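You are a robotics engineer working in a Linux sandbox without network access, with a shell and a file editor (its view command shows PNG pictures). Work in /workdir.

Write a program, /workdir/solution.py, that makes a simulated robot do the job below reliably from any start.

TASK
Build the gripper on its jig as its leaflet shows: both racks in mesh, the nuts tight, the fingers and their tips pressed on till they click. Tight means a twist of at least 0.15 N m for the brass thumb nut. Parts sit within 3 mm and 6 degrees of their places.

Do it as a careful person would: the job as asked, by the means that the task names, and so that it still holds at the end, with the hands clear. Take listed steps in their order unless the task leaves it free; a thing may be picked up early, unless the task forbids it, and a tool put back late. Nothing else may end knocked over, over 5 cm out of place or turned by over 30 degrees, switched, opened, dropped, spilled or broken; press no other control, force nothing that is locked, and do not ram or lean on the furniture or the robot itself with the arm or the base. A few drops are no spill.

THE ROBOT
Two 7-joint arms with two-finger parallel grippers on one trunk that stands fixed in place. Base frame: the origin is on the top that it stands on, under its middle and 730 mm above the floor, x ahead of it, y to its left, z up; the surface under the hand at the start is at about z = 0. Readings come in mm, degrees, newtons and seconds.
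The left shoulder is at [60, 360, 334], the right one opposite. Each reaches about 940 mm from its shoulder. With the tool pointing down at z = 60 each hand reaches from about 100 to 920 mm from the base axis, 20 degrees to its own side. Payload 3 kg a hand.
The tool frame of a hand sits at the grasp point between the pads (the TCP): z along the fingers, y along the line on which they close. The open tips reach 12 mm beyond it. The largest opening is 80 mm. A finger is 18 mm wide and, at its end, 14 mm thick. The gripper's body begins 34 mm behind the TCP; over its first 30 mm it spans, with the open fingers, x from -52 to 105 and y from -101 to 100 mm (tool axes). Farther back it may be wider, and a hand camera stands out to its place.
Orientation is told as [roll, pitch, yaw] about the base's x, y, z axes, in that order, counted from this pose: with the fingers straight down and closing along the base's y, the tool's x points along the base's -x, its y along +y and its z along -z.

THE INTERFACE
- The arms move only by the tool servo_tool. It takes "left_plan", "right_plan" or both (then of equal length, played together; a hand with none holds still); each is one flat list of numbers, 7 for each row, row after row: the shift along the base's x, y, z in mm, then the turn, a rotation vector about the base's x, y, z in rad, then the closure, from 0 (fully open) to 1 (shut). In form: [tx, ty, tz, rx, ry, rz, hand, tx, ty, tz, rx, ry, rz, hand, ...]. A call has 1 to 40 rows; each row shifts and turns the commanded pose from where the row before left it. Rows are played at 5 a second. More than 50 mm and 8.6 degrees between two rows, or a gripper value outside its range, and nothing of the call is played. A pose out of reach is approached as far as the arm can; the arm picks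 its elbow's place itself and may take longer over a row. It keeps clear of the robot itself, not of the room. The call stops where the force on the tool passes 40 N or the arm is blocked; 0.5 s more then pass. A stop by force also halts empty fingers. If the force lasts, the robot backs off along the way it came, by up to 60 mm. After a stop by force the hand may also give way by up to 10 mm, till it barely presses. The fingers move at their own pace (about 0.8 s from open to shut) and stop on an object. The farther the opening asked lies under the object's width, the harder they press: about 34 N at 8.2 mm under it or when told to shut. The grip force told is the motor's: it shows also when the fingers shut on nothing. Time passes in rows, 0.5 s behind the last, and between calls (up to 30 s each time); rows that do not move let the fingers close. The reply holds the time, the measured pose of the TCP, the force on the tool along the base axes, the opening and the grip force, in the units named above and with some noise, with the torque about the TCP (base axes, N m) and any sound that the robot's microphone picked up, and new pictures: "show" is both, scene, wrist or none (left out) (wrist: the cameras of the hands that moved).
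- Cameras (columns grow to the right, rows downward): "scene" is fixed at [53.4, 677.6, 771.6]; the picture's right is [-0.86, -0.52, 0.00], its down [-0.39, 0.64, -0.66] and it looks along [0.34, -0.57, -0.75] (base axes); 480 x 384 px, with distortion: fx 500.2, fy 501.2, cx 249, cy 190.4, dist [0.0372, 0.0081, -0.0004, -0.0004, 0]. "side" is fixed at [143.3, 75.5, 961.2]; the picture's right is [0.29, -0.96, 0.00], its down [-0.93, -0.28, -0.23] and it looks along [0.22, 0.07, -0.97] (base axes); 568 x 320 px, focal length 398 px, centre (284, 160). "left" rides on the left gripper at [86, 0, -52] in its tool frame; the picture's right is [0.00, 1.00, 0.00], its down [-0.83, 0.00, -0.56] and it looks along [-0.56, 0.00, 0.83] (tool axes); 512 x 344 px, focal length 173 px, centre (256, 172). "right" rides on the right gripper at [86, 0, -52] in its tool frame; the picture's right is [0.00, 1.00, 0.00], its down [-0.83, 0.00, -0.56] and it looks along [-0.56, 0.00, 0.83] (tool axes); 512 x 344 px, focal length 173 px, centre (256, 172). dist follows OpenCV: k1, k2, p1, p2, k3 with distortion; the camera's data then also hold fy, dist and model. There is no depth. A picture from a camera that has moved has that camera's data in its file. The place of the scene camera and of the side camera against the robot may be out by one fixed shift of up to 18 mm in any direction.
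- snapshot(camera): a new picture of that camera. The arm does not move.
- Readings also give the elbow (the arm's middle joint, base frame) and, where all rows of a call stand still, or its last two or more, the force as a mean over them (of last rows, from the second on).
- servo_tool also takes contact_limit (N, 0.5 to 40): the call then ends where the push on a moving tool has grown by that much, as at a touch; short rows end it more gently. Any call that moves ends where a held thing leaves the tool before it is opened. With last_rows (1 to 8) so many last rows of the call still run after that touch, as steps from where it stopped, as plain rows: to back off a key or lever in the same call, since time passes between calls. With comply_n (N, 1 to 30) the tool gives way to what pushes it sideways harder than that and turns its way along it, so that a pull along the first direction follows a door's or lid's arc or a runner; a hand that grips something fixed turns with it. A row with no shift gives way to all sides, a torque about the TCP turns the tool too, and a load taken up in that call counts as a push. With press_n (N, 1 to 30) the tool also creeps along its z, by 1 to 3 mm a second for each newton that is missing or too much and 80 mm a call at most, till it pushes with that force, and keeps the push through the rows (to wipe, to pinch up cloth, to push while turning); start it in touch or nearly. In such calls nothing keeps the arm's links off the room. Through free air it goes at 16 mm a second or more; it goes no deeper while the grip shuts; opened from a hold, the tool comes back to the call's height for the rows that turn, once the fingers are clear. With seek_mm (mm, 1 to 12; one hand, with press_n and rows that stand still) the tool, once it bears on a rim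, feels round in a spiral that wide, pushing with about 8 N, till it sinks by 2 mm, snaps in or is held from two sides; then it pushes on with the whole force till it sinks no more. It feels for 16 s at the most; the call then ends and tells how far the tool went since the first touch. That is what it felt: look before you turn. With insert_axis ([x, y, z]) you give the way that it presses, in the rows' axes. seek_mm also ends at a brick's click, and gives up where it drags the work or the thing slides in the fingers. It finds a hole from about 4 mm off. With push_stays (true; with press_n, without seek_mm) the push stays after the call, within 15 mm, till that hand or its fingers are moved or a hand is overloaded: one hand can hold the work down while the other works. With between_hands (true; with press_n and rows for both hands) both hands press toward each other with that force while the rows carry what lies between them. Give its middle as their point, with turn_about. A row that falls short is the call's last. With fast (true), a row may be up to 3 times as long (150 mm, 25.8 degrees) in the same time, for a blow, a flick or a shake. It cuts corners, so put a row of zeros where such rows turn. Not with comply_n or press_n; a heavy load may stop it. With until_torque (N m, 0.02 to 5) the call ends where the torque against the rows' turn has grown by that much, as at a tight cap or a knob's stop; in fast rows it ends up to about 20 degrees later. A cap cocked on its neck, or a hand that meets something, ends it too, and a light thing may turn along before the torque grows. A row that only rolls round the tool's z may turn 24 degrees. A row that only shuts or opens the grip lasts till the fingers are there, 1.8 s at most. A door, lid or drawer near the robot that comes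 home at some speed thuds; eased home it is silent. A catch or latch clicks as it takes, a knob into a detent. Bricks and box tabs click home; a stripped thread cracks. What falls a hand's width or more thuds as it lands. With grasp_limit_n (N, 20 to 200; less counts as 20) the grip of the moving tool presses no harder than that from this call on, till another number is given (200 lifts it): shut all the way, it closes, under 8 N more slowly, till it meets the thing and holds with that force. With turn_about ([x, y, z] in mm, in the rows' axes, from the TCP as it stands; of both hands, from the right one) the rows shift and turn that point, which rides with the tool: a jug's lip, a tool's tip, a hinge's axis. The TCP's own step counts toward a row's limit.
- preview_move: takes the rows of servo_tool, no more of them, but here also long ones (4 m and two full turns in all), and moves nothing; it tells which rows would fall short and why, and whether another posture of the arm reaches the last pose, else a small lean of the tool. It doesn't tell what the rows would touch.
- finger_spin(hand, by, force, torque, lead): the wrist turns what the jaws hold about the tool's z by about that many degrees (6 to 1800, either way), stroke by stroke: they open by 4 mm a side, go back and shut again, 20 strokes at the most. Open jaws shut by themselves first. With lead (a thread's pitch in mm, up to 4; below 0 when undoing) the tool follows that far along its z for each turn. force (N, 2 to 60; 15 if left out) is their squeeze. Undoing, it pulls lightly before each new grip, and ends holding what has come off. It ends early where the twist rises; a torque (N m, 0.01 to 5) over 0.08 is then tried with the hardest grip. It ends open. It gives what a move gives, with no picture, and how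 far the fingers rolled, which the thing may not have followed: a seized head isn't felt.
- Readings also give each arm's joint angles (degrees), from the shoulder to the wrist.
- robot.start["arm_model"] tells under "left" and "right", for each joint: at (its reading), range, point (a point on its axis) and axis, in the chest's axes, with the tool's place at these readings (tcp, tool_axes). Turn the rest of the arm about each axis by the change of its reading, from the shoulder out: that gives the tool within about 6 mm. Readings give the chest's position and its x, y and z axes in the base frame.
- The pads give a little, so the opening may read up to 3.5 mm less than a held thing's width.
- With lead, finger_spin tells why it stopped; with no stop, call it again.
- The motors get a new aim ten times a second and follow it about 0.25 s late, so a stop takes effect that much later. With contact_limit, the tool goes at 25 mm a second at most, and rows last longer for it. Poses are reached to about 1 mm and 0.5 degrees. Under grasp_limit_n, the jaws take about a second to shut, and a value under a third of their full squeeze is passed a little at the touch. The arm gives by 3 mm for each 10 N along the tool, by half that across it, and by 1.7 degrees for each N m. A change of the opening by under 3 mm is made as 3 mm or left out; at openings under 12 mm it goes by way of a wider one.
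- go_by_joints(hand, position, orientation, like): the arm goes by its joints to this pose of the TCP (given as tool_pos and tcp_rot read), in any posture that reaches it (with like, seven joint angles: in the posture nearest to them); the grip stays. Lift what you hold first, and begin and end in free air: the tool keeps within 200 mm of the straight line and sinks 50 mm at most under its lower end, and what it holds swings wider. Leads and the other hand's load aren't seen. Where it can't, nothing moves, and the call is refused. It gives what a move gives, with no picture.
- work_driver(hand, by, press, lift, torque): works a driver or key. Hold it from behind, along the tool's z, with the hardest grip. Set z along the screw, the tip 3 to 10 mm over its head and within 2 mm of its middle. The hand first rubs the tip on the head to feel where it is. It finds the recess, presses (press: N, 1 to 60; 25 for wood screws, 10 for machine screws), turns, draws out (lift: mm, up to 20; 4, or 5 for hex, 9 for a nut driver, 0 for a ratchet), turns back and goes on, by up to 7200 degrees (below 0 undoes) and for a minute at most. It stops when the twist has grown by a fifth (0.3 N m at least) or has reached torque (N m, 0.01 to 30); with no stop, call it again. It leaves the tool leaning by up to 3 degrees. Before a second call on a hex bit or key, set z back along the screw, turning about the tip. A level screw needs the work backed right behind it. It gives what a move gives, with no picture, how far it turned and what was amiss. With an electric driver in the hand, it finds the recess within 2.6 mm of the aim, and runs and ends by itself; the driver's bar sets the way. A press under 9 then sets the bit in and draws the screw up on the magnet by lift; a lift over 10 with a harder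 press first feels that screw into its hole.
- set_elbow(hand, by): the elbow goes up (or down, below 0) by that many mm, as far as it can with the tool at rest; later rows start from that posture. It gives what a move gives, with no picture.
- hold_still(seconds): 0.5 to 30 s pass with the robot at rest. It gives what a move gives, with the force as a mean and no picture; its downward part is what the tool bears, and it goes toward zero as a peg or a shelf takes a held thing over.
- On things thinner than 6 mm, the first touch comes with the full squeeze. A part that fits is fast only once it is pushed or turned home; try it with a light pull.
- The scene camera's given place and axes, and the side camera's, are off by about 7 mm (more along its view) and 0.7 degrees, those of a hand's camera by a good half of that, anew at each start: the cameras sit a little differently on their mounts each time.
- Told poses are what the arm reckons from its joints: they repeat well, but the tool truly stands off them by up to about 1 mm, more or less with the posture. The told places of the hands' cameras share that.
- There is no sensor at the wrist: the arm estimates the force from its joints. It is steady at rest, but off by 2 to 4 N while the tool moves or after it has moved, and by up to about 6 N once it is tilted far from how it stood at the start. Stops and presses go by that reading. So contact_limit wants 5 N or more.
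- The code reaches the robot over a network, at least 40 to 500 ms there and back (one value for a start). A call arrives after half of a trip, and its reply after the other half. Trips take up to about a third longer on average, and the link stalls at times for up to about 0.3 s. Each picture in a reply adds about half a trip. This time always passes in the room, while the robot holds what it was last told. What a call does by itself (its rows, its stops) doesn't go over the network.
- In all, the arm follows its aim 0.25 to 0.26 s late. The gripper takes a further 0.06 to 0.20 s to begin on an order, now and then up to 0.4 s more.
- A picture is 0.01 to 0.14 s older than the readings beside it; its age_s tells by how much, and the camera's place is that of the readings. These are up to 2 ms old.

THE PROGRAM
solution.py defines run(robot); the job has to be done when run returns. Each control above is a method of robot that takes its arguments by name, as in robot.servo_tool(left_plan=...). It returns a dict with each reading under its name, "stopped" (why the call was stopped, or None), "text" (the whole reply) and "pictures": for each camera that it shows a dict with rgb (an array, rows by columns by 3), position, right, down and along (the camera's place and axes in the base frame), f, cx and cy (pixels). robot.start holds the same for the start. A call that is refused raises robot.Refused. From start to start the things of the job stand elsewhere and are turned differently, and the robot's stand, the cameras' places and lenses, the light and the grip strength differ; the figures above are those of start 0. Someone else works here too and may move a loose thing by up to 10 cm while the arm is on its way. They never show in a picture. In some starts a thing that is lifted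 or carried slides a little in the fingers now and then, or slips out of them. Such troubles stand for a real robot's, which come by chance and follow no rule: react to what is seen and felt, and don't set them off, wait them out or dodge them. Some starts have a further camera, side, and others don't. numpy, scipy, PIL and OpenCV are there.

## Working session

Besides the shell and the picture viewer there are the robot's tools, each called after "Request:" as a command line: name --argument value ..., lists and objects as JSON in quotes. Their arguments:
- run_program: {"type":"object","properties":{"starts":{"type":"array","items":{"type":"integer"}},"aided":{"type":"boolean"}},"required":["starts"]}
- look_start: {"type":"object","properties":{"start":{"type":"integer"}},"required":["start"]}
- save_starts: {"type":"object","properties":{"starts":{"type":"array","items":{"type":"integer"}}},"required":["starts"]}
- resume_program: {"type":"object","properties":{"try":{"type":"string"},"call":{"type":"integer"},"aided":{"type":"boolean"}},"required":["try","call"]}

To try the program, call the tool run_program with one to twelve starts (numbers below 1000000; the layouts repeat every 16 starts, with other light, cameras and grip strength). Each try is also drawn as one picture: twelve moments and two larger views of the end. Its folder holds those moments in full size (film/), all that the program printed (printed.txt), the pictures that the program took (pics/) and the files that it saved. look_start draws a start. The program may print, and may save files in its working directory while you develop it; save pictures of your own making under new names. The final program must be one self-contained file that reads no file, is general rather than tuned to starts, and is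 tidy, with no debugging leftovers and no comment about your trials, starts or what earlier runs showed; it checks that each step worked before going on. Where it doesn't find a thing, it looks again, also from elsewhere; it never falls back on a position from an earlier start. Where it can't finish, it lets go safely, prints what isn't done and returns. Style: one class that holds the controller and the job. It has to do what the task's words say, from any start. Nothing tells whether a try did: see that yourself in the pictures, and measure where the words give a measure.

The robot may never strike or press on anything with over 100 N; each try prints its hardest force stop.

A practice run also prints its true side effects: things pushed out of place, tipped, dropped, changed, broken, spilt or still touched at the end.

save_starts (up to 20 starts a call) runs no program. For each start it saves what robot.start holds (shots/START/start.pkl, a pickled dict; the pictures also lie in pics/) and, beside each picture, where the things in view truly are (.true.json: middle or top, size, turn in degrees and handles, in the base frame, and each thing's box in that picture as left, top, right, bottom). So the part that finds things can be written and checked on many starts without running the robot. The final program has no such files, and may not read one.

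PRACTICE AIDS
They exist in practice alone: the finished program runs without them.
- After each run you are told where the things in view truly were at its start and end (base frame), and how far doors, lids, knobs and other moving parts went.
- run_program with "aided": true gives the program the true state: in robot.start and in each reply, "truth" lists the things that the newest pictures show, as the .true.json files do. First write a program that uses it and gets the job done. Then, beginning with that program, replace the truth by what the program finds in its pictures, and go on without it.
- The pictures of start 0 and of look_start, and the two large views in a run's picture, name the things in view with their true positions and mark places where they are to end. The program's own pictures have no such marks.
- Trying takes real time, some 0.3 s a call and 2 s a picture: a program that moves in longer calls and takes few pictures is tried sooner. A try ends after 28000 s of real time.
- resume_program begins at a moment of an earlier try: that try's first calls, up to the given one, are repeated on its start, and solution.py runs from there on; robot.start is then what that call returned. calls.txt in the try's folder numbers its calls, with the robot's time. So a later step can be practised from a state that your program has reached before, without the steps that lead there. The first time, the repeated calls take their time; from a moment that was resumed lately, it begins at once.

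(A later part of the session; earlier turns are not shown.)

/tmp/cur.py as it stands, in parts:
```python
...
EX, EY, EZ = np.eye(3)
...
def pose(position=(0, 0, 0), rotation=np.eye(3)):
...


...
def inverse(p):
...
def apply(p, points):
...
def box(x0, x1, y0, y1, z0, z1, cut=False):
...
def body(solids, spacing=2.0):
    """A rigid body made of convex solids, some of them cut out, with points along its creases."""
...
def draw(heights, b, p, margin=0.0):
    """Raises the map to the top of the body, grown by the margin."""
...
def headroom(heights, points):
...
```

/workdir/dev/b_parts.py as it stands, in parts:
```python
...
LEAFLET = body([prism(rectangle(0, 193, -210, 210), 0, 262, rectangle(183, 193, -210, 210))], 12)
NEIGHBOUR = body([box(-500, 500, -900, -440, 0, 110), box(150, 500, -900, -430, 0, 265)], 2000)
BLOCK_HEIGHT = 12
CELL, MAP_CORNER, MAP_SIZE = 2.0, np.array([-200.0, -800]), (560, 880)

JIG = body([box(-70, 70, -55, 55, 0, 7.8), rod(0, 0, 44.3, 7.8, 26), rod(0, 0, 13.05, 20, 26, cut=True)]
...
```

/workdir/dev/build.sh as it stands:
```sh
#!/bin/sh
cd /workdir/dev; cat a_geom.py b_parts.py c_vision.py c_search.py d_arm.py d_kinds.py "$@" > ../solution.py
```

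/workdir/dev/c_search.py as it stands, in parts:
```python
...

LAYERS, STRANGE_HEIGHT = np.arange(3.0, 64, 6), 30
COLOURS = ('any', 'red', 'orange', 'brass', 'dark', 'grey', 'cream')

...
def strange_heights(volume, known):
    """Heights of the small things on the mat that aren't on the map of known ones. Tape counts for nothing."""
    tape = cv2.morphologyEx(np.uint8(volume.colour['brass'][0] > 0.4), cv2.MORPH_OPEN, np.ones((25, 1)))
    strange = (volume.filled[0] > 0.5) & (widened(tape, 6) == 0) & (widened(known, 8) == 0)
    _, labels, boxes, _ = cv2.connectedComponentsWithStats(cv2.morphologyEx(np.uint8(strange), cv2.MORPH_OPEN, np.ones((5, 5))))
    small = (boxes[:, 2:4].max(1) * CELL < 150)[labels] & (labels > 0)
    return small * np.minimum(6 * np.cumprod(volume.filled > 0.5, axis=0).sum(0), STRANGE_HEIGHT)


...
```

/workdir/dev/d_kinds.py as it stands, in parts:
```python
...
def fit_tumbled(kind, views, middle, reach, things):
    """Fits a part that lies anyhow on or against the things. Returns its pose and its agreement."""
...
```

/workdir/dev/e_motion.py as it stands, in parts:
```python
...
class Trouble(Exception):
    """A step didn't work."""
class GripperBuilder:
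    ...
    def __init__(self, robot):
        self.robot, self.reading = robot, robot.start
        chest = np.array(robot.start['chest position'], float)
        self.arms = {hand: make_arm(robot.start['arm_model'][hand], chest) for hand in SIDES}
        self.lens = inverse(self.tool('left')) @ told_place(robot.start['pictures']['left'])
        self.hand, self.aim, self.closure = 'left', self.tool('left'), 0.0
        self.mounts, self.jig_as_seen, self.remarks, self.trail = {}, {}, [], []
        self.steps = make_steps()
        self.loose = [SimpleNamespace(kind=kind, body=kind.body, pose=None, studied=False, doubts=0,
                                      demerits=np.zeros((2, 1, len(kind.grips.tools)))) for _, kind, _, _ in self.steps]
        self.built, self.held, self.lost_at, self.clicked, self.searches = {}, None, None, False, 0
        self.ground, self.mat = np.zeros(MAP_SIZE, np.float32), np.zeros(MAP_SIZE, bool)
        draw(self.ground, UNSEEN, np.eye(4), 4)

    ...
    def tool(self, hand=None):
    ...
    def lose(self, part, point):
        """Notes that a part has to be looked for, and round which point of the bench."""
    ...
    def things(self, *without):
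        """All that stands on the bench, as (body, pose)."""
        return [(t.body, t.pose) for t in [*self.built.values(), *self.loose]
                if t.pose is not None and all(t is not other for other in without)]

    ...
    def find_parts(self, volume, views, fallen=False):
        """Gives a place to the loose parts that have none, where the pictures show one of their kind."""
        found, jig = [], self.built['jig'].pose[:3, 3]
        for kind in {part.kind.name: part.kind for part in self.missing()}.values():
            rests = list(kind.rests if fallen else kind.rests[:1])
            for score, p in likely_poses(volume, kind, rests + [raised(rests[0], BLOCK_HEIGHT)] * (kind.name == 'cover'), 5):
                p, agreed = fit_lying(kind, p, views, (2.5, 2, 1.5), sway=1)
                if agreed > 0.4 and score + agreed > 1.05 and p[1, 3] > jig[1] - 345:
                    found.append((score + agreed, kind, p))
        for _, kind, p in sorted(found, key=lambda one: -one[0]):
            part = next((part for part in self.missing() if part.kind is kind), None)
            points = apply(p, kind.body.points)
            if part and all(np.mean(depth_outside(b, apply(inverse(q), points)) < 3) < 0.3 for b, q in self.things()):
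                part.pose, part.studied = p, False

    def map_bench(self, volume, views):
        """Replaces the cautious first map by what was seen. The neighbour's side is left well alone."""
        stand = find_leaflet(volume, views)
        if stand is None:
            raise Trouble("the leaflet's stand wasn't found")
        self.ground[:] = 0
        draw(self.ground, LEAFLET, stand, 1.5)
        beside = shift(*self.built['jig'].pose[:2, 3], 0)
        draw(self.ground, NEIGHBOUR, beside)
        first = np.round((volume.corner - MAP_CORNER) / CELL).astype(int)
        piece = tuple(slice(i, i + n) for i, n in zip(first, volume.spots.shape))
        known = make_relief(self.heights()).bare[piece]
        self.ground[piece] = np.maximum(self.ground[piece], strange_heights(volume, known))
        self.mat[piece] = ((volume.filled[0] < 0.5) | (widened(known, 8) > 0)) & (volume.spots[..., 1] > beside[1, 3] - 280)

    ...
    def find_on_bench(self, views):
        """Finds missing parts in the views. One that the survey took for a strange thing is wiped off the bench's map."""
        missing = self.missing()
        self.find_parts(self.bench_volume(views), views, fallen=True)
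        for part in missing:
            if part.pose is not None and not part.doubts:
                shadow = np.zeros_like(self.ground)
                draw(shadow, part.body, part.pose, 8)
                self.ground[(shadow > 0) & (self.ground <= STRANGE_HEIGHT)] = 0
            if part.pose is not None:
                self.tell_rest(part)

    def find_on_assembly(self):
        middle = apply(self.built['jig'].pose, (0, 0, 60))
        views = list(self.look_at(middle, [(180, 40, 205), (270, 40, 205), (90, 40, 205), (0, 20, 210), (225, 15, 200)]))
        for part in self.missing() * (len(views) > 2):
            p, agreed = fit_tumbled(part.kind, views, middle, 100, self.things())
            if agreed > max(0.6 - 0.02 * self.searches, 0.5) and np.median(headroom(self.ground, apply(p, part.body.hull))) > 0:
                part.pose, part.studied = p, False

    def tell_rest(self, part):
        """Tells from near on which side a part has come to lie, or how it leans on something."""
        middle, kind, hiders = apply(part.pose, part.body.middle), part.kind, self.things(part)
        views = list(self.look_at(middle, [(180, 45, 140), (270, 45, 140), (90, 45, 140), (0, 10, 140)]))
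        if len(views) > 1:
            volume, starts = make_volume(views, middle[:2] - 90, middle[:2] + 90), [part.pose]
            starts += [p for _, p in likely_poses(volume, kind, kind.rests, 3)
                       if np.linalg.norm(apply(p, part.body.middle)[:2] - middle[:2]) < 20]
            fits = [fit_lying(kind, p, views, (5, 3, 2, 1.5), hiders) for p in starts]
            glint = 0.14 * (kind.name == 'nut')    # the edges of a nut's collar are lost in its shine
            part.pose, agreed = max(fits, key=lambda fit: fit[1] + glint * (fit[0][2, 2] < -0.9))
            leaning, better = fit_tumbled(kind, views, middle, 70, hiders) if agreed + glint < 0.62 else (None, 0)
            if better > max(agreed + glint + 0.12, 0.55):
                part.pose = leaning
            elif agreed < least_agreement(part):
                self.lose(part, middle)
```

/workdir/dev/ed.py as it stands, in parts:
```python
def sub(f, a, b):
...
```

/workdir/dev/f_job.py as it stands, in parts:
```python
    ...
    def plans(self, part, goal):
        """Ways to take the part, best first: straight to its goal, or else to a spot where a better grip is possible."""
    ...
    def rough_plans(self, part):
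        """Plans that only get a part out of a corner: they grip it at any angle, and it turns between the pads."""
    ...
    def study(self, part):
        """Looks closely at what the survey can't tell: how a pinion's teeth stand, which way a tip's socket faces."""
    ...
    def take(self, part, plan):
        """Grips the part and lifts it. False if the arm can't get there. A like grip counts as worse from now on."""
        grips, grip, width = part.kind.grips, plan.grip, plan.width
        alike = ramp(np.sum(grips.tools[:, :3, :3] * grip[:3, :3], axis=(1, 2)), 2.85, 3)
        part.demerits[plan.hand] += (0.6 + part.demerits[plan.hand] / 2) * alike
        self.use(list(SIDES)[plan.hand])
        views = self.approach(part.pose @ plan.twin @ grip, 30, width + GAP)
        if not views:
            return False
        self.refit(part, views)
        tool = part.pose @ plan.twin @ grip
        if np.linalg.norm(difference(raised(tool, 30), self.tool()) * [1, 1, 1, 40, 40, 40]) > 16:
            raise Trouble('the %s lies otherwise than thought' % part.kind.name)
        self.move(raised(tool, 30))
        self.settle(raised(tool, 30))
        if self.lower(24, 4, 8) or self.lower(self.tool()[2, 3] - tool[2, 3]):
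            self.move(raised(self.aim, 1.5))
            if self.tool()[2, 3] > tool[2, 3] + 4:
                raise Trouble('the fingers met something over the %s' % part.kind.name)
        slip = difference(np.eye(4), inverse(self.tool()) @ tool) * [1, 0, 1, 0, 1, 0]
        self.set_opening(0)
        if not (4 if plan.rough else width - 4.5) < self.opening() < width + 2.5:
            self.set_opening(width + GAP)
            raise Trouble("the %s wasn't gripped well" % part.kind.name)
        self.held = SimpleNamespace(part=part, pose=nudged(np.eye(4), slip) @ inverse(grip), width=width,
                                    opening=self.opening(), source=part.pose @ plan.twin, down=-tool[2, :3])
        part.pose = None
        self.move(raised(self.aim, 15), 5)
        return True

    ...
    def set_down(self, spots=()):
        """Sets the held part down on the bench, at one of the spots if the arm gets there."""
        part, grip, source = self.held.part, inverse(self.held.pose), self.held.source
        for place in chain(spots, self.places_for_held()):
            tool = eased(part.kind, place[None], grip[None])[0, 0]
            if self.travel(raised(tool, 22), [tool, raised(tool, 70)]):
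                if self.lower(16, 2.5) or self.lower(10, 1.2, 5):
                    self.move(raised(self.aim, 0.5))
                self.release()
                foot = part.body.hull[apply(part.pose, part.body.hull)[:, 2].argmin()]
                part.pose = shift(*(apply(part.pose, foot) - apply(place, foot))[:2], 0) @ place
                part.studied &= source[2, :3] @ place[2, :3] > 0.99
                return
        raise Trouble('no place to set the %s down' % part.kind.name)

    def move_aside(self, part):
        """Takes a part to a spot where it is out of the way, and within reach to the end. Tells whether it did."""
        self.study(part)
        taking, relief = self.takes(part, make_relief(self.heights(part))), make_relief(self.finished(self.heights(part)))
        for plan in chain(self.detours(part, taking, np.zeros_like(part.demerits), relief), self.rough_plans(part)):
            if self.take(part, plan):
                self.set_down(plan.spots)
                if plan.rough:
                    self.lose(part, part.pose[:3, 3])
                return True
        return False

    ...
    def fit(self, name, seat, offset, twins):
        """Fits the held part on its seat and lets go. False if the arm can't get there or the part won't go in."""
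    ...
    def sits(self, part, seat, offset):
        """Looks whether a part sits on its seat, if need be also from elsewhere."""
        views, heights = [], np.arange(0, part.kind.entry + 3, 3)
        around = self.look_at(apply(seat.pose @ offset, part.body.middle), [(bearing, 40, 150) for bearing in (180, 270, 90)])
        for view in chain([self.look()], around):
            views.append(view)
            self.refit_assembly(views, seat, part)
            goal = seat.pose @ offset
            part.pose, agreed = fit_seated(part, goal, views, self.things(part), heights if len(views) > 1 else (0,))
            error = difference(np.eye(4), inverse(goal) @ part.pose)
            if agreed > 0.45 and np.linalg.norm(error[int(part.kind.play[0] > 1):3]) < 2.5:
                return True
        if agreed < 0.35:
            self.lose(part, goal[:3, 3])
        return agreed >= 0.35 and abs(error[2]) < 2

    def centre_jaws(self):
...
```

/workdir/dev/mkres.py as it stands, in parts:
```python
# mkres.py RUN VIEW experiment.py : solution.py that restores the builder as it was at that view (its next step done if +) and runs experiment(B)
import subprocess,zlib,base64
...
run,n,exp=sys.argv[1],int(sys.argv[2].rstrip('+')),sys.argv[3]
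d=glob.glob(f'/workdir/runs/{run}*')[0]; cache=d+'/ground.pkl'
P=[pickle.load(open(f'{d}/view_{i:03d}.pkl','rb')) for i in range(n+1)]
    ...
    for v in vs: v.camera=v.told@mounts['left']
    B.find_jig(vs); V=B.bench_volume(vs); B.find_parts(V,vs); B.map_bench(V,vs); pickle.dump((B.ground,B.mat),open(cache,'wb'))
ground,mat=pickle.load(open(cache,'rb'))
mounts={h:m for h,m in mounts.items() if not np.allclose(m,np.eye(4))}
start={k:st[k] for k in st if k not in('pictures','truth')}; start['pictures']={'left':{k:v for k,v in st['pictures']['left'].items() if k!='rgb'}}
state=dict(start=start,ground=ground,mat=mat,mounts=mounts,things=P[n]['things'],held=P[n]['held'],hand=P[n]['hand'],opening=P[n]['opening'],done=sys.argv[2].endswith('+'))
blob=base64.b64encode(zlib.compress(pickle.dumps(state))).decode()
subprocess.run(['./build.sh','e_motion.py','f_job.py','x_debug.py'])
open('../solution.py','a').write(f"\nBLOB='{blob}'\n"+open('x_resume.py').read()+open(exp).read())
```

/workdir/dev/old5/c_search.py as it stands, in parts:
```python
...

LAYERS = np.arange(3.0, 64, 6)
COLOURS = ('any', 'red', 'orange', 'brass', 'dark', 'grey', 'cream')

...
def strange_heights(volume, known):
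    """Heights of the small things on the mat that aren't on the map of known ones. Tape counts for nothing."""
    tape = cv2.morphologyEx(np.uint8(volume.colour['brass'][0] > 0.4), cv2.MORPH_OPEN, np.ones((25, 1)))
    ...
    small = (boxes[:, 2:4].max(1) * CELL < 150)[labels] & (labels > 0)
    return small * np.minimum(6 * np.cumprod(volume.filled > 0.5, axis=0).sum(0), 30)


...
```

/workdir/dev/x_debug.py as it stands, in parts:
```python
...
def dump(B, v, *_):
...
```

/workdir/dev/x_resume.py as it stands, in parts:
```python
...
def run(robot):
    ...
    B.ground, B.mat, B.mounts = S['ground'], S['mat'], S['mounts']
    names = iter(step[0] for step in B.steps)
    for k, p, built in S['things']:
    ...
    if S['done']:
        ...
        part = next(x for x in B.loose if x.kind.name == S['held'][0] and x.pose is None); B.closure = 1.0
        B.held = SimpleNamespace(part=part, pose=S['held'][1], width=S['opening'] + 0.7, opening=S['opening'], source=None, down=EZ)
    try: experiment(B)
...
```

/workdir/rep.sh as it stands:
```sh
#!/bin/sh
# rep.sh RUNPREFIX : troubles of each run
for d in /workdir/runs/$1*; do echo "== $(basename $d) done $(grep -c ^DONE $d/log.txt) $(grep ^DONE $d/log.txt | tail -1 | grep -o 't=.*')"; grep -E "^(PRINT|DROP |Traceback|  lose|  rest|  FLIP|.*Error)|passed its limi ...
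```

```bash
cd /workdir/dev; cat > e2.py <<'EOF'
from ed import *
E, F, D = 'e_motion.py', 'f_job.py', 'd_kinds.py'
sub('b_parts.py', "BLOCK_HEIGHT = 12\n", "BLOCK_HEIGHT = 12\nBLOCK = body([box(-49.5, 49.5, -12, 12, -BLOCK_HEIGHT, 0)], 12)\n")
sub('c_search.py', "LAYERS, STRANGE_HEIGHT = np.arange(3.0, 64, 6), 30\n", "LAYERS = np.arange(3.0, 64, 6)\n")
sub('c_search.py', "axis=0).sum(0), STRANGE_HEIGHT)", "axis=0).sum(0), 30)")
sub(E, "self.ground[(shadow > 0) & (self.ground <= STRANGE_HEIGHT)] = 0", "self.ground[shadow > 0] = 0")
sub(E, "self.mounts, self.jig_as_seen, self.remarks, self.trail = {}, {}, [], []", "self.mounts, self.jig_as_seen, self.remarks, self.trail, self.fixtures = {}, {}, [], [], []")
sub(E, "studied=False, doubts=0,", "studied=False, doubts=0, misses=0,")
sub(E, '''        return [(t.body, t.pose) for t in [*self.built.values(), *self.loose]
                if t.pose is not None and all(t is not other for other in without)]''', '''        return self.fixtures + [(t.body, t.pose) for t in [*self.built.values(), *self.loose]
                                if t.pose is not None and all(t is not other for other in without)]''')
sub(E, "        draw(self.ground, LEAFLET, stand, 1.5)\n", "        self.fixtures.append((LEAFLET, stand))\n")
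sub(E, '''                part.pose, part.studied = p, False

    def map_bench''', '''                part.pose, part.studied = p, False
                if kind.name == 'cover' and p[2, 3] > BLOCK_HEIGHT - 3 and not part.doubts:
                    self.fixtures.append((BLOCK, p))

    def map_bench''')
sub(E, " and np.median(headroom(self.ground, apply(p, part.body.hull))) > 0:", ":")
sub(E, '''            part.pose, agreed = max(fits, key=lambda fit: fit[1] + glint * (fit[0][2, 2] < -0.9))
            leaning, better = fit_tumbled(kind, views, middle, 70, hiders) if agreed + glint < 0.62 else (None, 0)
            if better > max(agreed + glint + 0.12, 0.55):''', '''            part.pose, agreed = max(fits, key=lambda fit: fit[1] - glint * (fit[0][2, 2] > 0.9))
            leaning, better = fit_tumbled(kind, views, middle, 70, hiders) if agreed < 0.62 else (None, 0)
            if better > max(agreed + 0.11, 0.55):''')
sub(E, "# the edges of a nut's collar are lost in its shine", "# a nut's collar is lost in its shine when it faces up")
sub(F, "return agreed >= 0.35 and abs(error[2]) < 2\n", "return agreed >= 0.35 and abs(error[2]) < (6 if part.kind.press else 2)\n")
sub(F, "source=part.pose @ plan.twin, down=-tool[2, :3])\n        part.pose = None\n", "source=part.pose @ plan.twin, down=-tool[2, :3], rough=plan.rough)\n        part.pose, part.misses = None, 0\n")
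sub(F, "part, grip, source = self.held.part, inverse(self.held.pose), self.held.source", "part, grip, source, rough = self.held.part, inverse(self.held.pose), self.held.source, self.held.rough")
sub(F, '''                part.studied &= source[2, :3] @ place[2, :3] > 0.99
''', '''                part.studied &= source[2, :3] @ place[2, :3] > 0.99
                if rough:
                    self.lose(part, part.pose[:3, 3])
''')
sub(F, '''                self.set_down(plan.spots)
                if plan.rough:
                    self.lose(part, part.pose[:3, 3])
                return True''', '''                self.set_down(plan.spots)
                return True''')
sub(F, '''            self.study(part)
            for plan in self.plans(part, goal):
''', '''            part.misses += 1
            if part.misses % 3 == 0:
                self.lose(part, part.pose[:3, 3])
                raise Trouble("the %s can't be taken as it seems to lie" % kind.name)
            self.study(part)
            for plan in chain(self.rough_plans(part) if part.misses > 4 else (), self.plans(part, goal)):
''')
sub('x_resume.py', "source=None, down=EZ)", "source=np.eye(4), down=EZ, rough=False)")
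sub('x_resume.py', "    names = iter", "    B.fixtures = [(LEAFLET if tall else BLOCK, p) for tall, p in S['fixtures']]\n    names = iter")
sub('mkres.py', "pickle.dump((B.ground,B.mat),open(cache,'wb'))\nground,mat=", "pickle.dump((B.ground,B.mat,[(b is LEAFLET,p) for b,p in B.fixtures]),open(cache,'wb'))\nground,mat,fixtures=")
sub('mkres.py', "ground=ground,mat=mat,", "ground=ground,mat=mat,fixtures=fixtures,")
sub('mkres.py', "'/ground.pkl'", "'/ground2.pkl'")
EOF
python e2.py; ./build.sh e_motion.py f_job.py x_debug.py; head -5 t6.py lab.py; grep -n "things(" e_motion.py f_job.py | cut -c1-170; cd ..; ./rep.sh 036 | grep -v "^ lose\|met something"
```

```text
==> t6.py <==
from lab import *
import json
exec(open('/workdir/dev/e_motion.py').read()+open('/workdir/dev/f_job.py').read())
def fake(k):
    run=SURV[k]; n=int(run.split('start')[1])%16

==> lab.py <==
import sys,glob,pickle,time,os; sys.path.insert(0,'/workdir/dev')
from mont import grid
for _f in ('a_geom.py','b_parts.py','c_vision.py','c_search.py','d_arm.py','d_kinds.py'): exec(open('/workdir/dev/'+_f).read())
np.set_printoptions(precision=2,suppress=True,linewidth=200)
def LV(pat,mount=np.eye(4)):
e_motion.py:93:    def things(self, *without):
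e_motion.py:100:        for b, p in self.things(*without):
e_motion.py:282:            if part and all(np.mean(depth_outside(b, apply(inverse(q), points)) < 3) < 0.3 for b, q in self.things()):
e_motion.py:333:            p, agreed = fit_tumbled(part.kind, views, middle, 100, self.things())
e_motion.py:339:        middle, kind, hiders = apply(part.pose, part.body.middle), part.kind, self.things(part)
f_job.py:125:                hiders = self.things(part) + [(TRUNK, np.eye(4))]
f_job.py:135:        part.pose, agreed = fit_lying(part.kind, part.pose, views, (6, 4, 3, 2, 1.5, 1.5), self.things(part))
f_job.py:159:        about, hiders = shift(*part.body.middle), self.things(part)
f_job.py:280:            seat.pose, _ = fit_seated(seat, seat.pose, views, self.things(seat))
f_job.py:284:            p, _ = fit_jaw(group, places[names[0]], jaw[0].pose, views, self.things(*jaw))
f_job.py:413:            part.pose, agreed = fit_seated(part, goal, views, self.things(part), heights if len(views) > 1 else (0,))
== 036_start55 done 13 t=2048.4 cpu=153
 a guide is not where it was. v35 0.45
 rest guide [239. 27. 1.] [ 0. -0. 1.] est-true [ 0. -0.3 0.6] yaw 71.2/71.0 tilt 0.0/0 v42
 the guide slipped out of the fingers. v44 0.87
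 rest guide [250. 54. 1.] [ 0. -0. 1.] est-true [-0.6 -0.5 0.7] yaw 74.7/75.0 tilt 0.0/0 v52
 the guide slipped out of the fingers. v54 0.84
 rest guide [253. 63. 1.] [-0. -0. 1.] est-true [-0.1 -0.5 0.6] yaw 75.6/76.0 tilt 0.0/0 v62
 a nut is not where it was. v104 0.17
 rest nut [411. -18. 10.] [-1. -0.2 0. ] est-true [ 0.4 -0.2 0.3] yaw 88.4/-93.0 tilt 90.0/90 v112
PRINT The gripper is built. v171 0.65
== 036_start61 done 11 t=1133.2 cpu=64
 the tip lies otherwise than thought. v107 0.8
 the first tip doesn't sit in its place. v118 0.65
 #893 z 163.0 F [-0.1, 1.1, -0.4] w 24.7 | heard: pop
 #929 z 63.1 F [1.0, -0.9, 2.6] w 24.7 | stopped in row 14: the force on the tool passed its limit at 45 N (the readings are from 
 the arm was stopped on its way. v126 0.35
 #933 z 63.0 F [0.7, -0.8, 3.1] w 24.7 | stopped in row 4: the force on the tool passed its limit at 61 N (the readings are from a
 the arm was stopped on its way. v126 0.35
 #937 z 58.5 F [-0.1, -0.5, 1.9] w 25.1 | stopped in row 5: the force on the tool passed its limit at 46 N (the readings are from 
 the arm was stopped on its way. v126 0.35
 #942 z 55.9 F [0.0, 0.2, 3.1] w 25.1 | stopped in row 2: the force on the tool passed its limit at 45 N (the readings are from af
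 a tip is not where it was. v134 0.11
 rest tumbled tip [367. 235. 73.] [0.2 0.4 0.9] 0.29
 rest on assembly, missing ['tip'] v143
 the tip has slid in the fingers. v204 0.43
== 036_start62 done 13 t=1529.5 cpu=105
 the finger slipped out of the fingers. v98 0.84
 rest finger [346. -38. 25.] [ 0. 1. -0.] est-true [ 0.2 -0. -0. ] yaw -82.3/98.0 tilt 91.0/91 v106
PRINT The gripper is built. v139 0.63
== 036_start63 done 8 t=1388.8 cpu=87
 FLIPPED [-14.9, 10.2, -14.4, 160.9, -118.3, 6.7, -27.0]
 a pinion is not where it was. v40 0.41
 rest pinion [202. 290. -0.] [ 0. -0. 1.] est-true [ 0.1 0. -0.4] yaw 21.0/-2.0 tilt 0.0/0 v47
 #259 z 32.7 F [1.0, -0.9, -1.0] w 12.7 | right hand out of reach, approached as far as the arm can: row 3 (row 3: the arm would m
 no place to set the pinion down. v50 0.81
 #344 z 32.7 F [1.1, -0.8, -1.1] w 12.7 | right hand out of reach, approached as far as the arm can: row 1 (row 1: the arm would m
 a nut is not where it was. v82 0.09
 rest nut [463. 34. 9.] [-1. -0.2 -0. ] est-true [-0.4 0.4 -1. ] yaw 93.8/93.0 tilt 90.0/90 v90
 a nut is not where it was. v93 0.17
 rest nut [442. 26. 15.] [-0. -0. -1.] est-true [ 0.4 -0.1 -1.4] yaw -162.0/57.0 tilt 180.0/180 v101
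 a nut is not where it was. v108 0.28
== 036_start64 done 13 t=1415.6 cpu=89
 a pinion is not where it was. v40 0.41
 rest pinion [272. 306. 0.] [0. 0. 1.] est-true [-1.4 0.7 0.3] yaw 15.0/-16.0 tilt 0.0/0 v48
PRINT The gripper is built. v130 0.63
== 036_start65 done 13 t=1852.0 cpu=120
 FLIPPED [33.3, 11.7, 16.0, 155.8, 148.9, 9.4, 10.8]
 the pinion has slid in the fingers. v44 0.35
 the nut has slid in the fingers. v82 0.25
PRINT The gripper is built. v138 0.54
```

```bash
cd /workdir; grep -v preview runs/036_start65/log.txt | grep -B5 -A7 "has slid" | cut -c1-180; cd dev; python sv2.py 036_start65 44:45:0 82:45:0 48:45:0
```

```text
DONE guide #194 t=326.6 cpu=30
  refit pinion v40 [-0.2 -1.4  0.   0.   0.   0. ] 0.76 est-true [ 0.  -0.3  0. ] yaw 21.0/-168.0 tilt 0.0/0
  study pinion v40 est-true [ 0.  -0.3  0. ] yaw 12.5/-168.0 tilt 0.0/0
  refit pinion v42 [-0.5  0.6  0.7  0.  -0.   0. ] 0.77 est-true [-0.5  0.3  0.7] yaw 12.5/-168.0 tilt 0.0/0
  take True 1  lean 0.0 w 12.8 spot [] #213
PRINT Trying again: the pinion has slid in the fingers. v44 agreed 0.35
  set_down [307. 275.  60.] #228
  refit pinion v46 [-1.  -0.6  0.5 -0.  -0.   0. ] 0.78 est-true [-0.7 -0.1  0.5] yaw 90.0/-90.0 tilt 0.0/0
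  take True 1  lean 0.0 w 13.3 spot [] #241
  held v48 [-0.6  0.  -0.8  0.  -0.  -0. ] 0.74 0.24 est-true [0.2 0.3 1.4] yaw 161.8/-91.0 tilt 0.4/0
  assembly [-0.2  0.2  0.4  0.1  0.2  0.1] seat [-0.4 -0.  -0.  -0.  -0.   0. ] 0.72
    sink (22.5, 3) False at [-0.5  0.2 23.3 -0.2 -0.5  0. ]
  held v49 [-0.  0. -0. -0.  0.  0.] 0.76 0.26 est-true [0.4 0.1 1.3] yaw 161.8/-91.0 tilt 0.8/1
--
  refit nut v78 [-1.4 -1.4  0.9  0.   0.  -0. ] 0.87 est-true [-1.5  0.2  0.7] yaw 18.0/88.0 tilt 0.0/0
  take True 1  lean 23.0 w 18.8 spot [array([307., 275.])] #436
  set_down [309. 279.  52.] #443
  refit nut v80 [-1.  -0.  -0.1  0.  -0.  -0. ] 0.84 est-true [-1.1  0.1  0.2] yaw 15.0/180.0 tilt 0.0/0
  take True 1  lean 0.0 w 18.9 spot [] #459
PRINT Trying again: the nut has slid in the fingers. v82 agreed 0.25
  set_down [257. 183.  47.] #475
  refit nut v84 [-0.6 -0.3  0.7 -0.   0.  -0. ] 0.76 est-true [-1.  -0.8  0.7] yaw -0.0/135.0 tilt 0.0/0
  take True 1  lean 0.0 w 18.8 spot [] #491
  held v86 [-0.2  0.2 -0.3 -0.   0.   0. ] 0.79 0.24 est-true [-1.1 -0.3  1.1] yaw 29.7/135.0 tilt 0.3/0
  assembly [-0.3 -0.2  0.8 -0.2 -0.2  0.1] 0.76
    sink (14.5, 3) False at [-0.1 -0.8 14.   0.  -0.  -0.1]
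  held v87 [-0.1 -0.3 -0.1 -0.  -0.   0. ] 0.82 0.31 est-true [-2.1 -0.6  0.6] yaw 29.7/135.0 tilt 0.3/0
```

View /workdir/v/a.png

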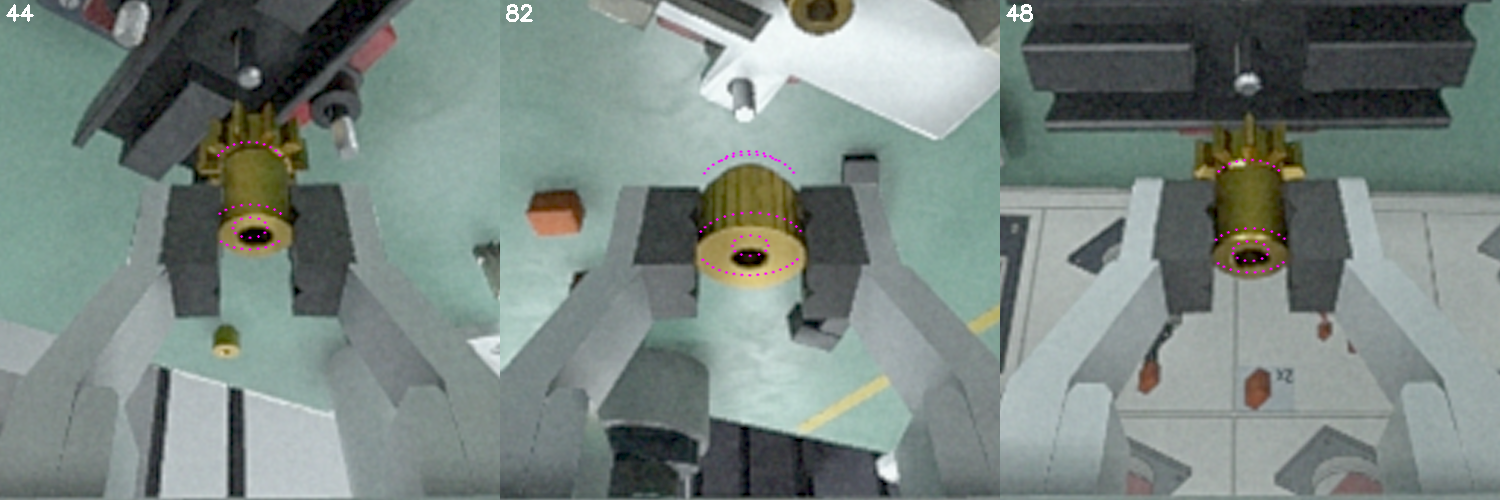

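Request:
run_program --starts '[61,63,66,67,68,69,70,71]' --aided true

```text
start 61: the program ran to its end; ended at 1492 s after 982 calls; force stops 1, the hardest at 40 N; side effects: none; picture: runs/037_start61/film.png
truly, at the start (base frame, mm): gear motor middle [568.0, 496.0, 32.0], turned -167.0 degrees; motor housing middle [486.0, 458.0, 18.0], turned 73.0 degrees; rack guide middle [287.0, 336.0, 7.0], turned 31.0 degrees; brass pinion middle [194.0, 234.0, 12.0], turned 133.0 degrees; slotted cover middle [402.0, 33.0, 3.0], turned -72.0 degrees; toothed rack middle [452.0, 354.0, 16.0], turned 95.0 degrees; toothed rack middle [210.0, 113.0, 16.0], turned 68.0 degrees; brass thumb nut middle [490.0, 185.0, 8.0], turned 95.0 degrees; gripper finger middle [306.0, -35.0, 6.0], turned -101.0 degrees; rubber fingertip middle [288.0, 240.0, 8.0], turned 14.0 degrees; brass thumb nut middle [216.0, 47.0, 8.0], turned -12.0 degrees; gripper finger middle [293.0, 161.0, 6.0], turned -28.0 degrees; rubber fingertip middle [136.0, 65.0, 8.0], turned 58.0 degrees; gripper leaflet middle [646.0, 225.0, 133.0], turned -90.0 degrees; idler wheel middle [487.0, -180.0, 6.0], turned -90.0 degrees; motor bridge middle [367.0, -165.0, 5.0], turned -90.0 degrees
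truly, at the end (base frame, mm): gear motor middle [397.0, 225.0, 52.0], turned -90.0 degrees; motor housing middle [396.0, 225.0, 43.0], turned 89.0 degrees; rack guide middle [396.0, 225.0, 68.0], turned 90.0 degrees; brass pinion middle [396.0, 225.0, 77.0], turned 165.0 degrees; slotted cover middle [396.0, 225.0, 78.0], turned -89.0 degrees; toothed rack middle [383.0, 240.0, 81.0], turned -90.0 degrees; toothed rack middle [410.0, 210.0, 81.0], turned 91.0 degrees; brass thumb nut middle [430.0, 225.0, 89.0], turned 1.0 degrees; gripper finger middle [391.0, 261.0, 116.0], turned -90.0 degrees; rubber fingertip middle [397.0, 256.0, 142.0], turned 90.0 degrees; brass thumb nut middle [364.0, 225.0, 89.0], turned 52.0 degrees; gripper finger middle [402.0, 190.0, 116.0], turned 91.0 degrees; rubber fingertip middle [396.0, 194.0, 142.0], turned -89.0 degrees; ball post middle [343.0, -630.0, 30.0], turned -90.0 degrees; marker peg middle [291.0, -630.0, 28.0], turned -90.0 degrees; turntable base middle [407.0, -445.0, 48.0], turned -90.0 degrees
Trying again: the tip lies otherwise than thought.
The gripper is built.

start 63: the program ran to its end; ended at 1768 s after 948 calls; force stops 0; side effects: none; picture: runs/037_start63/film.png
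truly, at the start (base frame, mm): gear motor middle [257.0, 70.0, 32.0], turned -174.0 degrees; motor housing middle [475.0, 407.0, 18.0], turned 135.0 degrees; rack guide middle [310.0, 421.0, 7.0], turned 64.0 degrees; brass pinion middle [268.0, 243.0, 12.0], turned -4.0 degrees; slotted cover middle [482.0, 5.0, 15.0], turned -90.0 degrees; toothed rack middle [347.0, 315.0, 16.0], turned -8.0 degrees; toothed rack middle [271.0, 194.0, 16.0], turned 152.0 degrees; brass thumb nut middle [427.0, 280.0, 8.0], turned 136.0 degrees; gripper finger middle [242.0, 127.0, 6.0], turned 161.0 degrees; rubber fingertip middle [147.0, 0.0, 8.0], turned 103.0 degrees; brass thumb nut middle [512.0, 141.0, 8.0], turned 163.0 degrees; gripper finger middle [361.0, 21.0, 6.0], turned 107.0 degrees; rubber fingertip middle [241.0, -16.0, 8.0], turned -19.0 degrees; gripper leaflet middle [646.0, 175.0, 133.0], turned -90.0 degrees; idler wheel middle [487.0, -230.0, 6.0], turned -90.0 degrees; motor bridge middle [367.0, -215.0, 5.0], turned -90.0 degrees
truly, at the end (base frame, mm): gear motor middle [397.0, 175.0, 52.0], turned -143.0 degrees; motor housing middle [396.0, 175.0, 43.0], turned 91.0 degrees; rack guide middle [398.0, 175.0, 68.0], turned -90.0 degrees; brass pinion middle [397.0, 175.0, 77.0], turned 121.0 degrees; slotted cover middle [397.0, 176.0, 78.0], turned -90.0 degrees; toothed rack middle [410.0, 158.0, 81.0], turned 90.0 degrees; toothed rack middle [384.0, 191.0, 81.0], turned -90.0 degrees; brass thumb nut middle [430.0, 175.0, 89.0], turned -172.0 degrees; gripper finger middle [391.0, 211.0, 116.0], turned -90.0 degrees; rubber fingertip middle [393.0, 143.0, 141.0], turned -90.0 degrees; brass thumb nut middle [364.0, 175.0, 89.0], turned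 88.0 degrees; gripper finger middle [401.0, 138.0, 115.0], turned 89.0 degrees; rubber fingertip middle [397.0, 206.0, 142.0], turned 90.0 degrees; turntable base middle [407.0, -495.0, 48.0], turned -90.0 degrees; black knurled nut middle [257.0, -545.0, 8.0], turned -90.0 degrees; black knurled nut middle [257.0, -490.0, 8.0], turned -90.0 degrees
Trying again: the fingers met something over the finger.
The gripper is built.

start 66: the program ran to its end; ended at 1987 s after 1145 calls; force stops 0; side effects: none; picture: runs/037_start66/film.png
truly, at the start (base frame, mm): gear motor middle [258.0, 208.0, 32.0], turned 55.0 degrees; motor housing middle [499.0, 365.0, 18.0], turned -75.0 degrees; rack guide middle [369.0, 242.0, 7.0], turned 59.0 degrees; brass pinion middle [505.0, 211.0, 12.0], turned -128.0 degrees; slotted cover middle [482.0, -95.0, 15.0], turned -90.0 degrees; toothed rack middle [230.0, 28.0, 16.0], turned 166.0 degrees; toothed rack middle [380.0, -231.0, 16.0], turned -114.0 degrees; brass thumb nut middle [503.0, 90.0, 8.0], turned -33.0 degrees; gripper finger middle [165.0, -53.0, 6.0], turned -96.0 degrees; rubber fingertip middle [291.0, 69.0, 8.0], turned -120.0 degrees; brass thumb nut middle [213.0, 183.0, 8.0], turned -170.0 degrees; gripper finger middle [313.0, -109.0, 6.0], turned 163.0 degrees; rubber fingertip middle [158.0, 20.0, 8.0], turned 129.0 degrees; gripper leaflet middle [644.0, 87.0, 133.0], turned -91.0 degrees; idler wheel middle [487.0, -330.0, 6.0], turned -90.0 degrees; can motor middle [507.0, -410.0, 20.0], turned -90.0 degrees
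truly, at the end (base frame, mm): gear motor middle [397.0, 75.0, 52.0], turned 146.0 degrees; motor housing middle [396.0, 74.0, 43.0], turned -90.0 degrees; rack guide middle [397.0, 75.0, 68.0], turned -89.0 degrees; brass pinion middle [397.0, 75.0, 77.0], turned 138.0 degrees; slotted cover middle [396.0, 75.0, 78.0], turned -89.0 degrees; toothed rack middle [410.0, 61.0, 81.0], turned 91.0 degrees; toothed rack middle [383.0, 89.0, 81.0], turned -89.0 degrees; brass thumb nut middle [364.0, 75.0, 89.0], turned -151.0 degrees; gripper finger middle [401.0, 40.0, 115.0], turned 91.0 degrees; rubber fingertip middle [393.0, 45.0, 141.0], turned -90.0 degrees; brass thumb nut middle [430.0, 75.0, 89.0], turned -115.0 degrees; gripper finger middle [391.0, 109.0, 116.0], turned -89.0 degrees; rubber fingertip middle [398.0, 105.0, 142.0], turned 89.0 degrees; turntable base middle [407.0, -595.0, 48.0], turned -90.0 degrees; drive roller middle [257.0, -535.0, 7.0], turned -90.0 degrees; speed knob middle [252.0, -480.0, 8.0], turned -90.0 degrees
Trying again: a pinion is not where it was.
Trying again: the finger slipped out of the fingers.
The gripper is built.

start 67: the program ran to its end; ended at 1516 s after 977 calls; force stops 0; side effects: none; picture: runs/037_start67/film.png
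truly, at the start (base frame, mm): gear motor middle [441.0, 263.0, 32.0], turned 42.0 degrees; motor housing middle [464.0, 335.0, 18.0], turned 68.0 degrees; rack guide middle [224.0, 318.0, 7.0], turned -157.0 degrees; brass pinion middle [474.0, 188.0, 12.0], turned -123.0 degrees; slotted cover middle [482.0, -45.0, 15.0], turned -90.0 degrees; toothed rack middle [209.0, 50.0, 16.0], turned -41.0 degrees; toothed rack middle [241.0, -143.0, 16.0], turned 152.0 degrees; brass thumb nut middle [376.0, 308.0, 8.0], turned -80.0 degrees; gripper finger middle [323.0, -96.0, 6.0], turned 53.0 degrees; rubber fingertip middle [235.0, 118.0, 8.0], turned 90.0 degrees; brass thumb nut middle [433.0, -182.0, 8.0], turned 68.0 degrees; gripper finger middle [328.0, 60.0, 6.0], turned -67.0 degrees; rubber fingertip middle [232.0, -37.0, 8.0], turned -83.0 degrees; gripper leaflet middle [646.0, 125.0, 133.0], turned -90.0 degrees
truly, at the end (base frame, mm): gear motor middle [397.0, 125.0, 52.0], turned 12.0 degrees; motor housing middle [396.0, 124.0, 44.0], turned 90.0 degrees; rack guide middle [397.0, 125.0, 68.0], turned 90.0 degrees; brass pinion middle [397.0, 125.0, 77.0], turned -9.0 degrees; slotted cover middle [396.0, 125.0, 78.0], turned -91.0 degrees; toothed rack middle [410.0, 110.0, 81.0], turned 90.0 degrees; toothed rack middle [384.0, 140.0, 81.0], turned -90.0 degrees; brass thumb nut middle [364.0, 125.0, 89.0], turned 31.0 degrees; gripper finger middle [400.0, 90.0, 115.0], turned 89.0 degrees; rubber fingertip middle [392.0, 95.0, 141.0], turned -90.0 degrees; brass thumb nut middle [430.0, 125.0, 89.0], turned 70.0 degrees; gripper finger middle [392.0, 160.0, 116.0], turned -90.0 degrees; rubber fingertip middle [399.0, 156.0, 141.0], turned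 90.0 degrees; turntable base middle [407.0, -545.0, 48.0], turned -90.0 degrees; black knurled nut middle [257.0, -540.0, 8.0], turned -90.0 degrees; drive roller middle [257.0, -485.0, 7.0], turned -90.0 degrees
Trying again: the tip has slid in the fingers.
The gripper is built.

start 68: the program ran to its end; ended at 1869 s after 1143 calls; force stops 0; side effects: none; picture: runs/037_start68/film.png
truly, at the start (base frame, mm): gear motor middle [385.0, 220.0, 32.0], turned 108.0 degrees; motor housing middle [236.0, 236.0, 18.0], turned -170.0 degrees; rack guide middle [109.0, 181.0, 7.0], turned -76.0 degrees; brass pinion middle [309.0, 244.0, 12.0], turned 149.0 degrees; slotted cover middle [432.0, -95.0, 15.0], turned -90.0 degrees; toothed rack middle [331.0, 337.0, 16.0], turned 176.0 degrees; toothed rack middle [442.0, 178.0, 16.0], turned 70.0 degrees; brass thumb nut middle [206.0, -162.0, 8.0], turned 157.0 degrees; gripper finger middle [226.0, 133.0, 6.0], turned -145.0 degrees; rubber fingertip middle [352.0, -182.0, 8.0], turned -32.0 degrees; brass thumb nut middle [434.0, -182.0, 8.0], turned 24.0 degrees; gripper finger middle [181.0, 11.0, 6.0], turned -139.0 degrees; rubber fingertip middle [217.0, -53.0, 8.0], turned 142.0 degrees; gripper leaflet middle [596.0, 75.0, 133.0], turned -90.0 degrees
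truly, at the end (base frame, mm): gear motor middle [347.0, 76.0, 52.0], turned 158.0 degrees; motor housing middle [347.0, 75.0, 44.0], turned -90.0 degrees; rack guide middle [347.0, 75.0, 68.0], turned -90.0 degrees; brass pinion middle [347.0, 76.0, 77.0], turned -119.0 degrees; slotted cover middle [347.0, 76.0, 78.0], turned -90.0 degrees; toothed rack middle [333.0, 91.0, 81.0], turned -90.0 degrees; toothed rack middle [360.0, 62.0, 81.0], turned 90.0 degrees; brass thumb nut middle [314.0, 75.0, 89.0], turned 125.0 degrees; gripper finger middle [351.0, 42.0, 116.0], turned 90.0 degrees; rubber fingertip middle [352.0, -182.0, 8.0], turned -32.0 degrees; brass thumb nut middle [380.0, 75.0, 89.0], turned 94.0 degrees; gripper finger middle [288.0, 239.0, 16.0], turned -107.0 degrees; rubber fingertip middle [217.0, -53.0, 8.0], turned 142.0 degrees; turntable base middle [357.0, -595.0, 48.0], turned -90.0 degrees; turntable leaflet middle [596.0, -595.0, 133.0], turned -90.0 degrees; drum wheel middle [372.0, -400.0, 11.0], turned -90.0 degrees
Trying again: the finger slipped out of the fingers.
Trying again: the finger slipped out of the fingers.
Trying again: the fingers met something over the finger.
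Trying again: the fingers met something over the finger.
Trying again: the finger can't be taken as it seems to lie.
Trying again: the fingers met something over the finger.
Trying again: the finger wasn't gripped well.
Trying again: the finger wasn't gripped well.
Trying again: the finger can't be taken as it seems to lie.
Trying again: the finger wasn't gripped well.
Not done: the second finger isn't fitted; the first tip isn't fitted; the second tip isn't fitted.

start 69: the program ran to its end; ended at 1981 s after 1044 calls; force stops 0; side effects: none; picture: runs/037_start69/film.png
truly, at the start (base frame, mm): gear motor middle [361.0, 255.0, 32.0], turned 136.0 degrees; motor housing middle [502.0, 408.0, 18.0], turned 63.0 degrees; rack guide middle [221.0, 247.0, 7.0], turned 162.0 degrees; brass pinion middle [95.0, 48.0, 12.0], turned -18.0 degrees; slotted cover middle [482.0, -45.0, 15.0], turned -90.0 degrees; toothed rack middle [484.0, 164.0, 16.0], turned 33.0 degrees; toothed rack middle [90.0, -22.0, 16.0], turned -174.0 degrees; brass thumb nut middle [225.0, -8.0, 8.0], turned 53.0 degrees; gripper finger middle [309.0, -189.0, 6.0], turned -15.0 degrees; rubber fingertip middle [205.0, 49.0, 8.0], turned -129.0 degrees; brass thumb nut middle [397.0, 358.0, 8.0], turned -144.0 degrees; gripper finger middle [394.0, -119.0, 6.0], turned -91.0 degrees; rubber fingertip middle [301.0, 86.0, 8.0], turned 153.0 degrees; gripper leaflet middle [646.0, 125.0, 133.0], turned -90.0 degrees; idler wheel middle [487.0, -280.0, 6.0], turned -90.0 degrees
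truly, at the end (base frame, mm): gear motor middle [397.0, 125.0, 52.0], turned -147.0 degrees; motor housing middle [397.0, 125.0, 44.0], turned -90.0 degrees; rack guide middle [397.0, 125.0, 68.0], turned 90.0 degrees; brass pinion middle [397.0, 125.0, 77.0], turned 89.0 degrees; slotted cover middle [396.0, 125.0, 78.0], turned -90.0 degrees; toothed rack middle [383.0, 140.0, 81.0], turned -90.0 degrees; toothed rack middle [410.0, 109.0, 81.0], turned 90.0 degrees; brass thumb nut middle [364.0, 125.0, 89.0], turned 89.0 degrees; gripper finger middle [393.0, 160.0, 115.0], turned -90.0 degrees; rubber fingertip middle [401.0, 156.0, 141.0], turned 90.0 degrees; brass thumb nut middle [430.0, 125.0, 89.0], turned -175.0 degrees; gripper finger middle [400.0, 89.0, 115.0], turned 90.0 degrees; rubber fingertip middle [392.0, 93.0, 141.0], turned -89.0 degrees; turntable base middle [407.0, -545.0, 48.0], turned -90.0 degrees; black knurled nut middle [257.0, -540.0, 8.0], turned -90.0 degrees; drive roller middle [257.0, -485.0, 7.0], turned -90.0 degrees
truly, parts that move: top grey drawer unit drawer slides from 0 (shut) to 455 (open) mm: 0 at the start, 0 to 0 on the way, 0 at the end
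Trying again: the second nut doesn't sit in its place.
The gripper is built.

start 70: the program ran to its end; ended at 1755 s after 1399 calls; force stops 0; side effects: none; picture: runs/037_start70/film.png
truly, at the start (base frame, mm): gear motor middle [141.0, 240.0, 32.0], turned 67.0 degrees; motor housing middle [378.0, 382.0, 18.0], turned -101.0 degrees; rack guide middle [365.0, 265.0, 7.0], turned 37.0 degrees; brass pinion middle [284.0, 160.0, 12.0], turned 88.0 degrees; slotted cover middle [388.0, -80.0, 3.0], turned -76.0 degrees; toothed rack middle [210.0, 313.0, 16.0], turned -169.0 degrees; toothed rack middle [393.0, 32.0, 16.0], turned 138.0 degrees; brass thumb nut middle [290.0, 42.0, 8.0], turned -117.0 degrees; gripper finger middle [467.0, 168.0, 9.0], turned 133.0 degrees; rubber fingertip middle [246.0, -67.0, 8.0], turned 121.0 degrees; brass thumb nut middle [230.0, -113.0, 8.0], turned 32.0 degrees; gripper finger middle [141.0, 93.0, 6.0], turned 47.0 degrees; rubber fingertip middle [493.0, -181.0, 8.0], turned -124.0 degrees; idler wheel middle [487.0, -280.0, 6.0], turned -90.0 degrees; can motor middle [507.0, -360.0, 20.0], turned -90.0 degrees; gripper leaflet middle [643.0, 144.0, 133.0], turned -90.0 degrees
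truly, at the end (base frame, mm): gear motor middle [397.0, 125.0, 52.0], turned 88.0 degrees; motor housing middle [397.0, 125.0, 44.0], turned -90.0 degrees; rack guide middle [397.0, 125.0, 68.0], turned -90.0 degrees; brass pinion middle [396.0, 124.0, 77.0], turned 100.0 degrees; slotted cover middle [396.0, 124.0, 78.0], turned -90.0 degrees; toothed rack middle [383.0, 138.0, 81.0], turned -90.0 degrees; toothed rack middle [409.0, 109.0, 81.0], turned 90.0 degrees; brass thumb nut middle [430.0, 125.0, 89.0], turned 126.0 degrees; gripper finger middle [393.0, 159.0, 115.0], turned -90.0 degrees; rubber fingertip middle [392.0, 94.0, 141.0], turned -90.0 degrees; brass thumb nut middle [364.0, 125.0, 89.0], turned -10.0 degrees; gripper finger middle [400.0, 89.0, 115.0], turned 90.0 degrees; rubber fingertip middle [401.0, 154.0, 142.0], turned 89.0 degrees; turntable base middle [407.0, -545.0, 48.0], turned -90.0 degrees; black knurled nut middle [257.0, -540.0, 8.0], turned -90.0 degrees; drive roller middle [257.0, -485.0, 7.0], turned -90.0 degrees
The gripper is built.

start 71: the program ran to its end; ended at 2153 s after 1659 calls; force stops 0; side effects: none; picture: runs/037_start71/film.png
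truly, at the start (base frame, mm): gear motor middle [458.0, 302.0, 32.0], turned -159.0 degrees; motor housing middle [444.0, 392.0, 18.0], turned -14.0 degrees; rack guide middle [148.0, 37.0, 7.0], turned 71.0 degrees; brass pinion middle [136.0, 222.0, 12.0], turned -44.0 degrees; slotted cover middle [432.0, 5.0, 15.0], turned -90.0 degrees; toothed rack middle [265.0, 407.0, 16.0], turned 158.0 degrees; toothed rack middle [168.0, -112.0, 16.0], turned -153.0 degrees; brass thumb nut middle [365.0, 389.0, 8.0], turned 31.0 degrees; gripper finger middle [199.0, 231.0, 6.0], turned -177.0 degrees; rubber fingertip middle [106.0, 160.0, 8.0], turned 9.0 degrees; brass thumb nut middle [452.0, 116.0, 8.0], turned 21.0 degrees; gripper finger middle [349.0, 70.0, 6.0], turned 67.0 degrees; rubber fingertip middle [331.0, 318.0, 8.0], turned -172.0 degrees; gripper leaflet middle [596.0, 175.0, 133.0], turned -90.0 degrees
truly, at the end (base frame, mm): gear motor middle [347.0, 175.0, 52.0], turned 173.0 degrees; motor housing middle [347.0, 175.0, 44.0], turned 90.0 degrees; rack guide middle [347.0, 175.0, 68.0], turned 90.0 degrees; brass pinion middle [347.0, 175.0, 77.0], turned -14.0 degrees; slotted cover middle [346.0, 175.0, 78.0], turned -90.0 degrees; toothed rack middle [333.0, 190.0, 81.0], turned -90.0 degrees; toothed rack middle [359.0, 161.0, 81.0], turned 90.0 degrees; brass thumb nut middle [314.0, 175.0, 89.0], turned 164.0 degrees; gripper finger middle [343.0, 210.0, 115.0], turned -90.0 degrees; rubber fingertip middle [351.0, 206.0, 141.0], turned 89.0 degrees; brass thumb nut middle [380.0, 175.0, 89.0], turned 115.0 degrees; gripper finger middle [350.0, 140.0, 115.0], turned 91.0 degrees; rubber fingertip middle [342.0, 145.0, 141.0],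 turned -90.0 degrees; turntable base middle [357.0, -495.0, 48.0], turned -90.0 degrees; turntable leaflet middle [596.0, -495.0, 133.0], turned -90.0 degrees; ball post middle [293.0, -680.0, 30.0], turned -90.0 degrees
truly, parts that move: top grey drawer unit drawer slides from 0 (shut) to 455 (open) mm: 0 at the start, 0 to 0 on the way, 0 at the end
Trying again: the pinion slipped out of the fingers.
Trying again: the tip has slid in the fingers.
The gripper is built.
```

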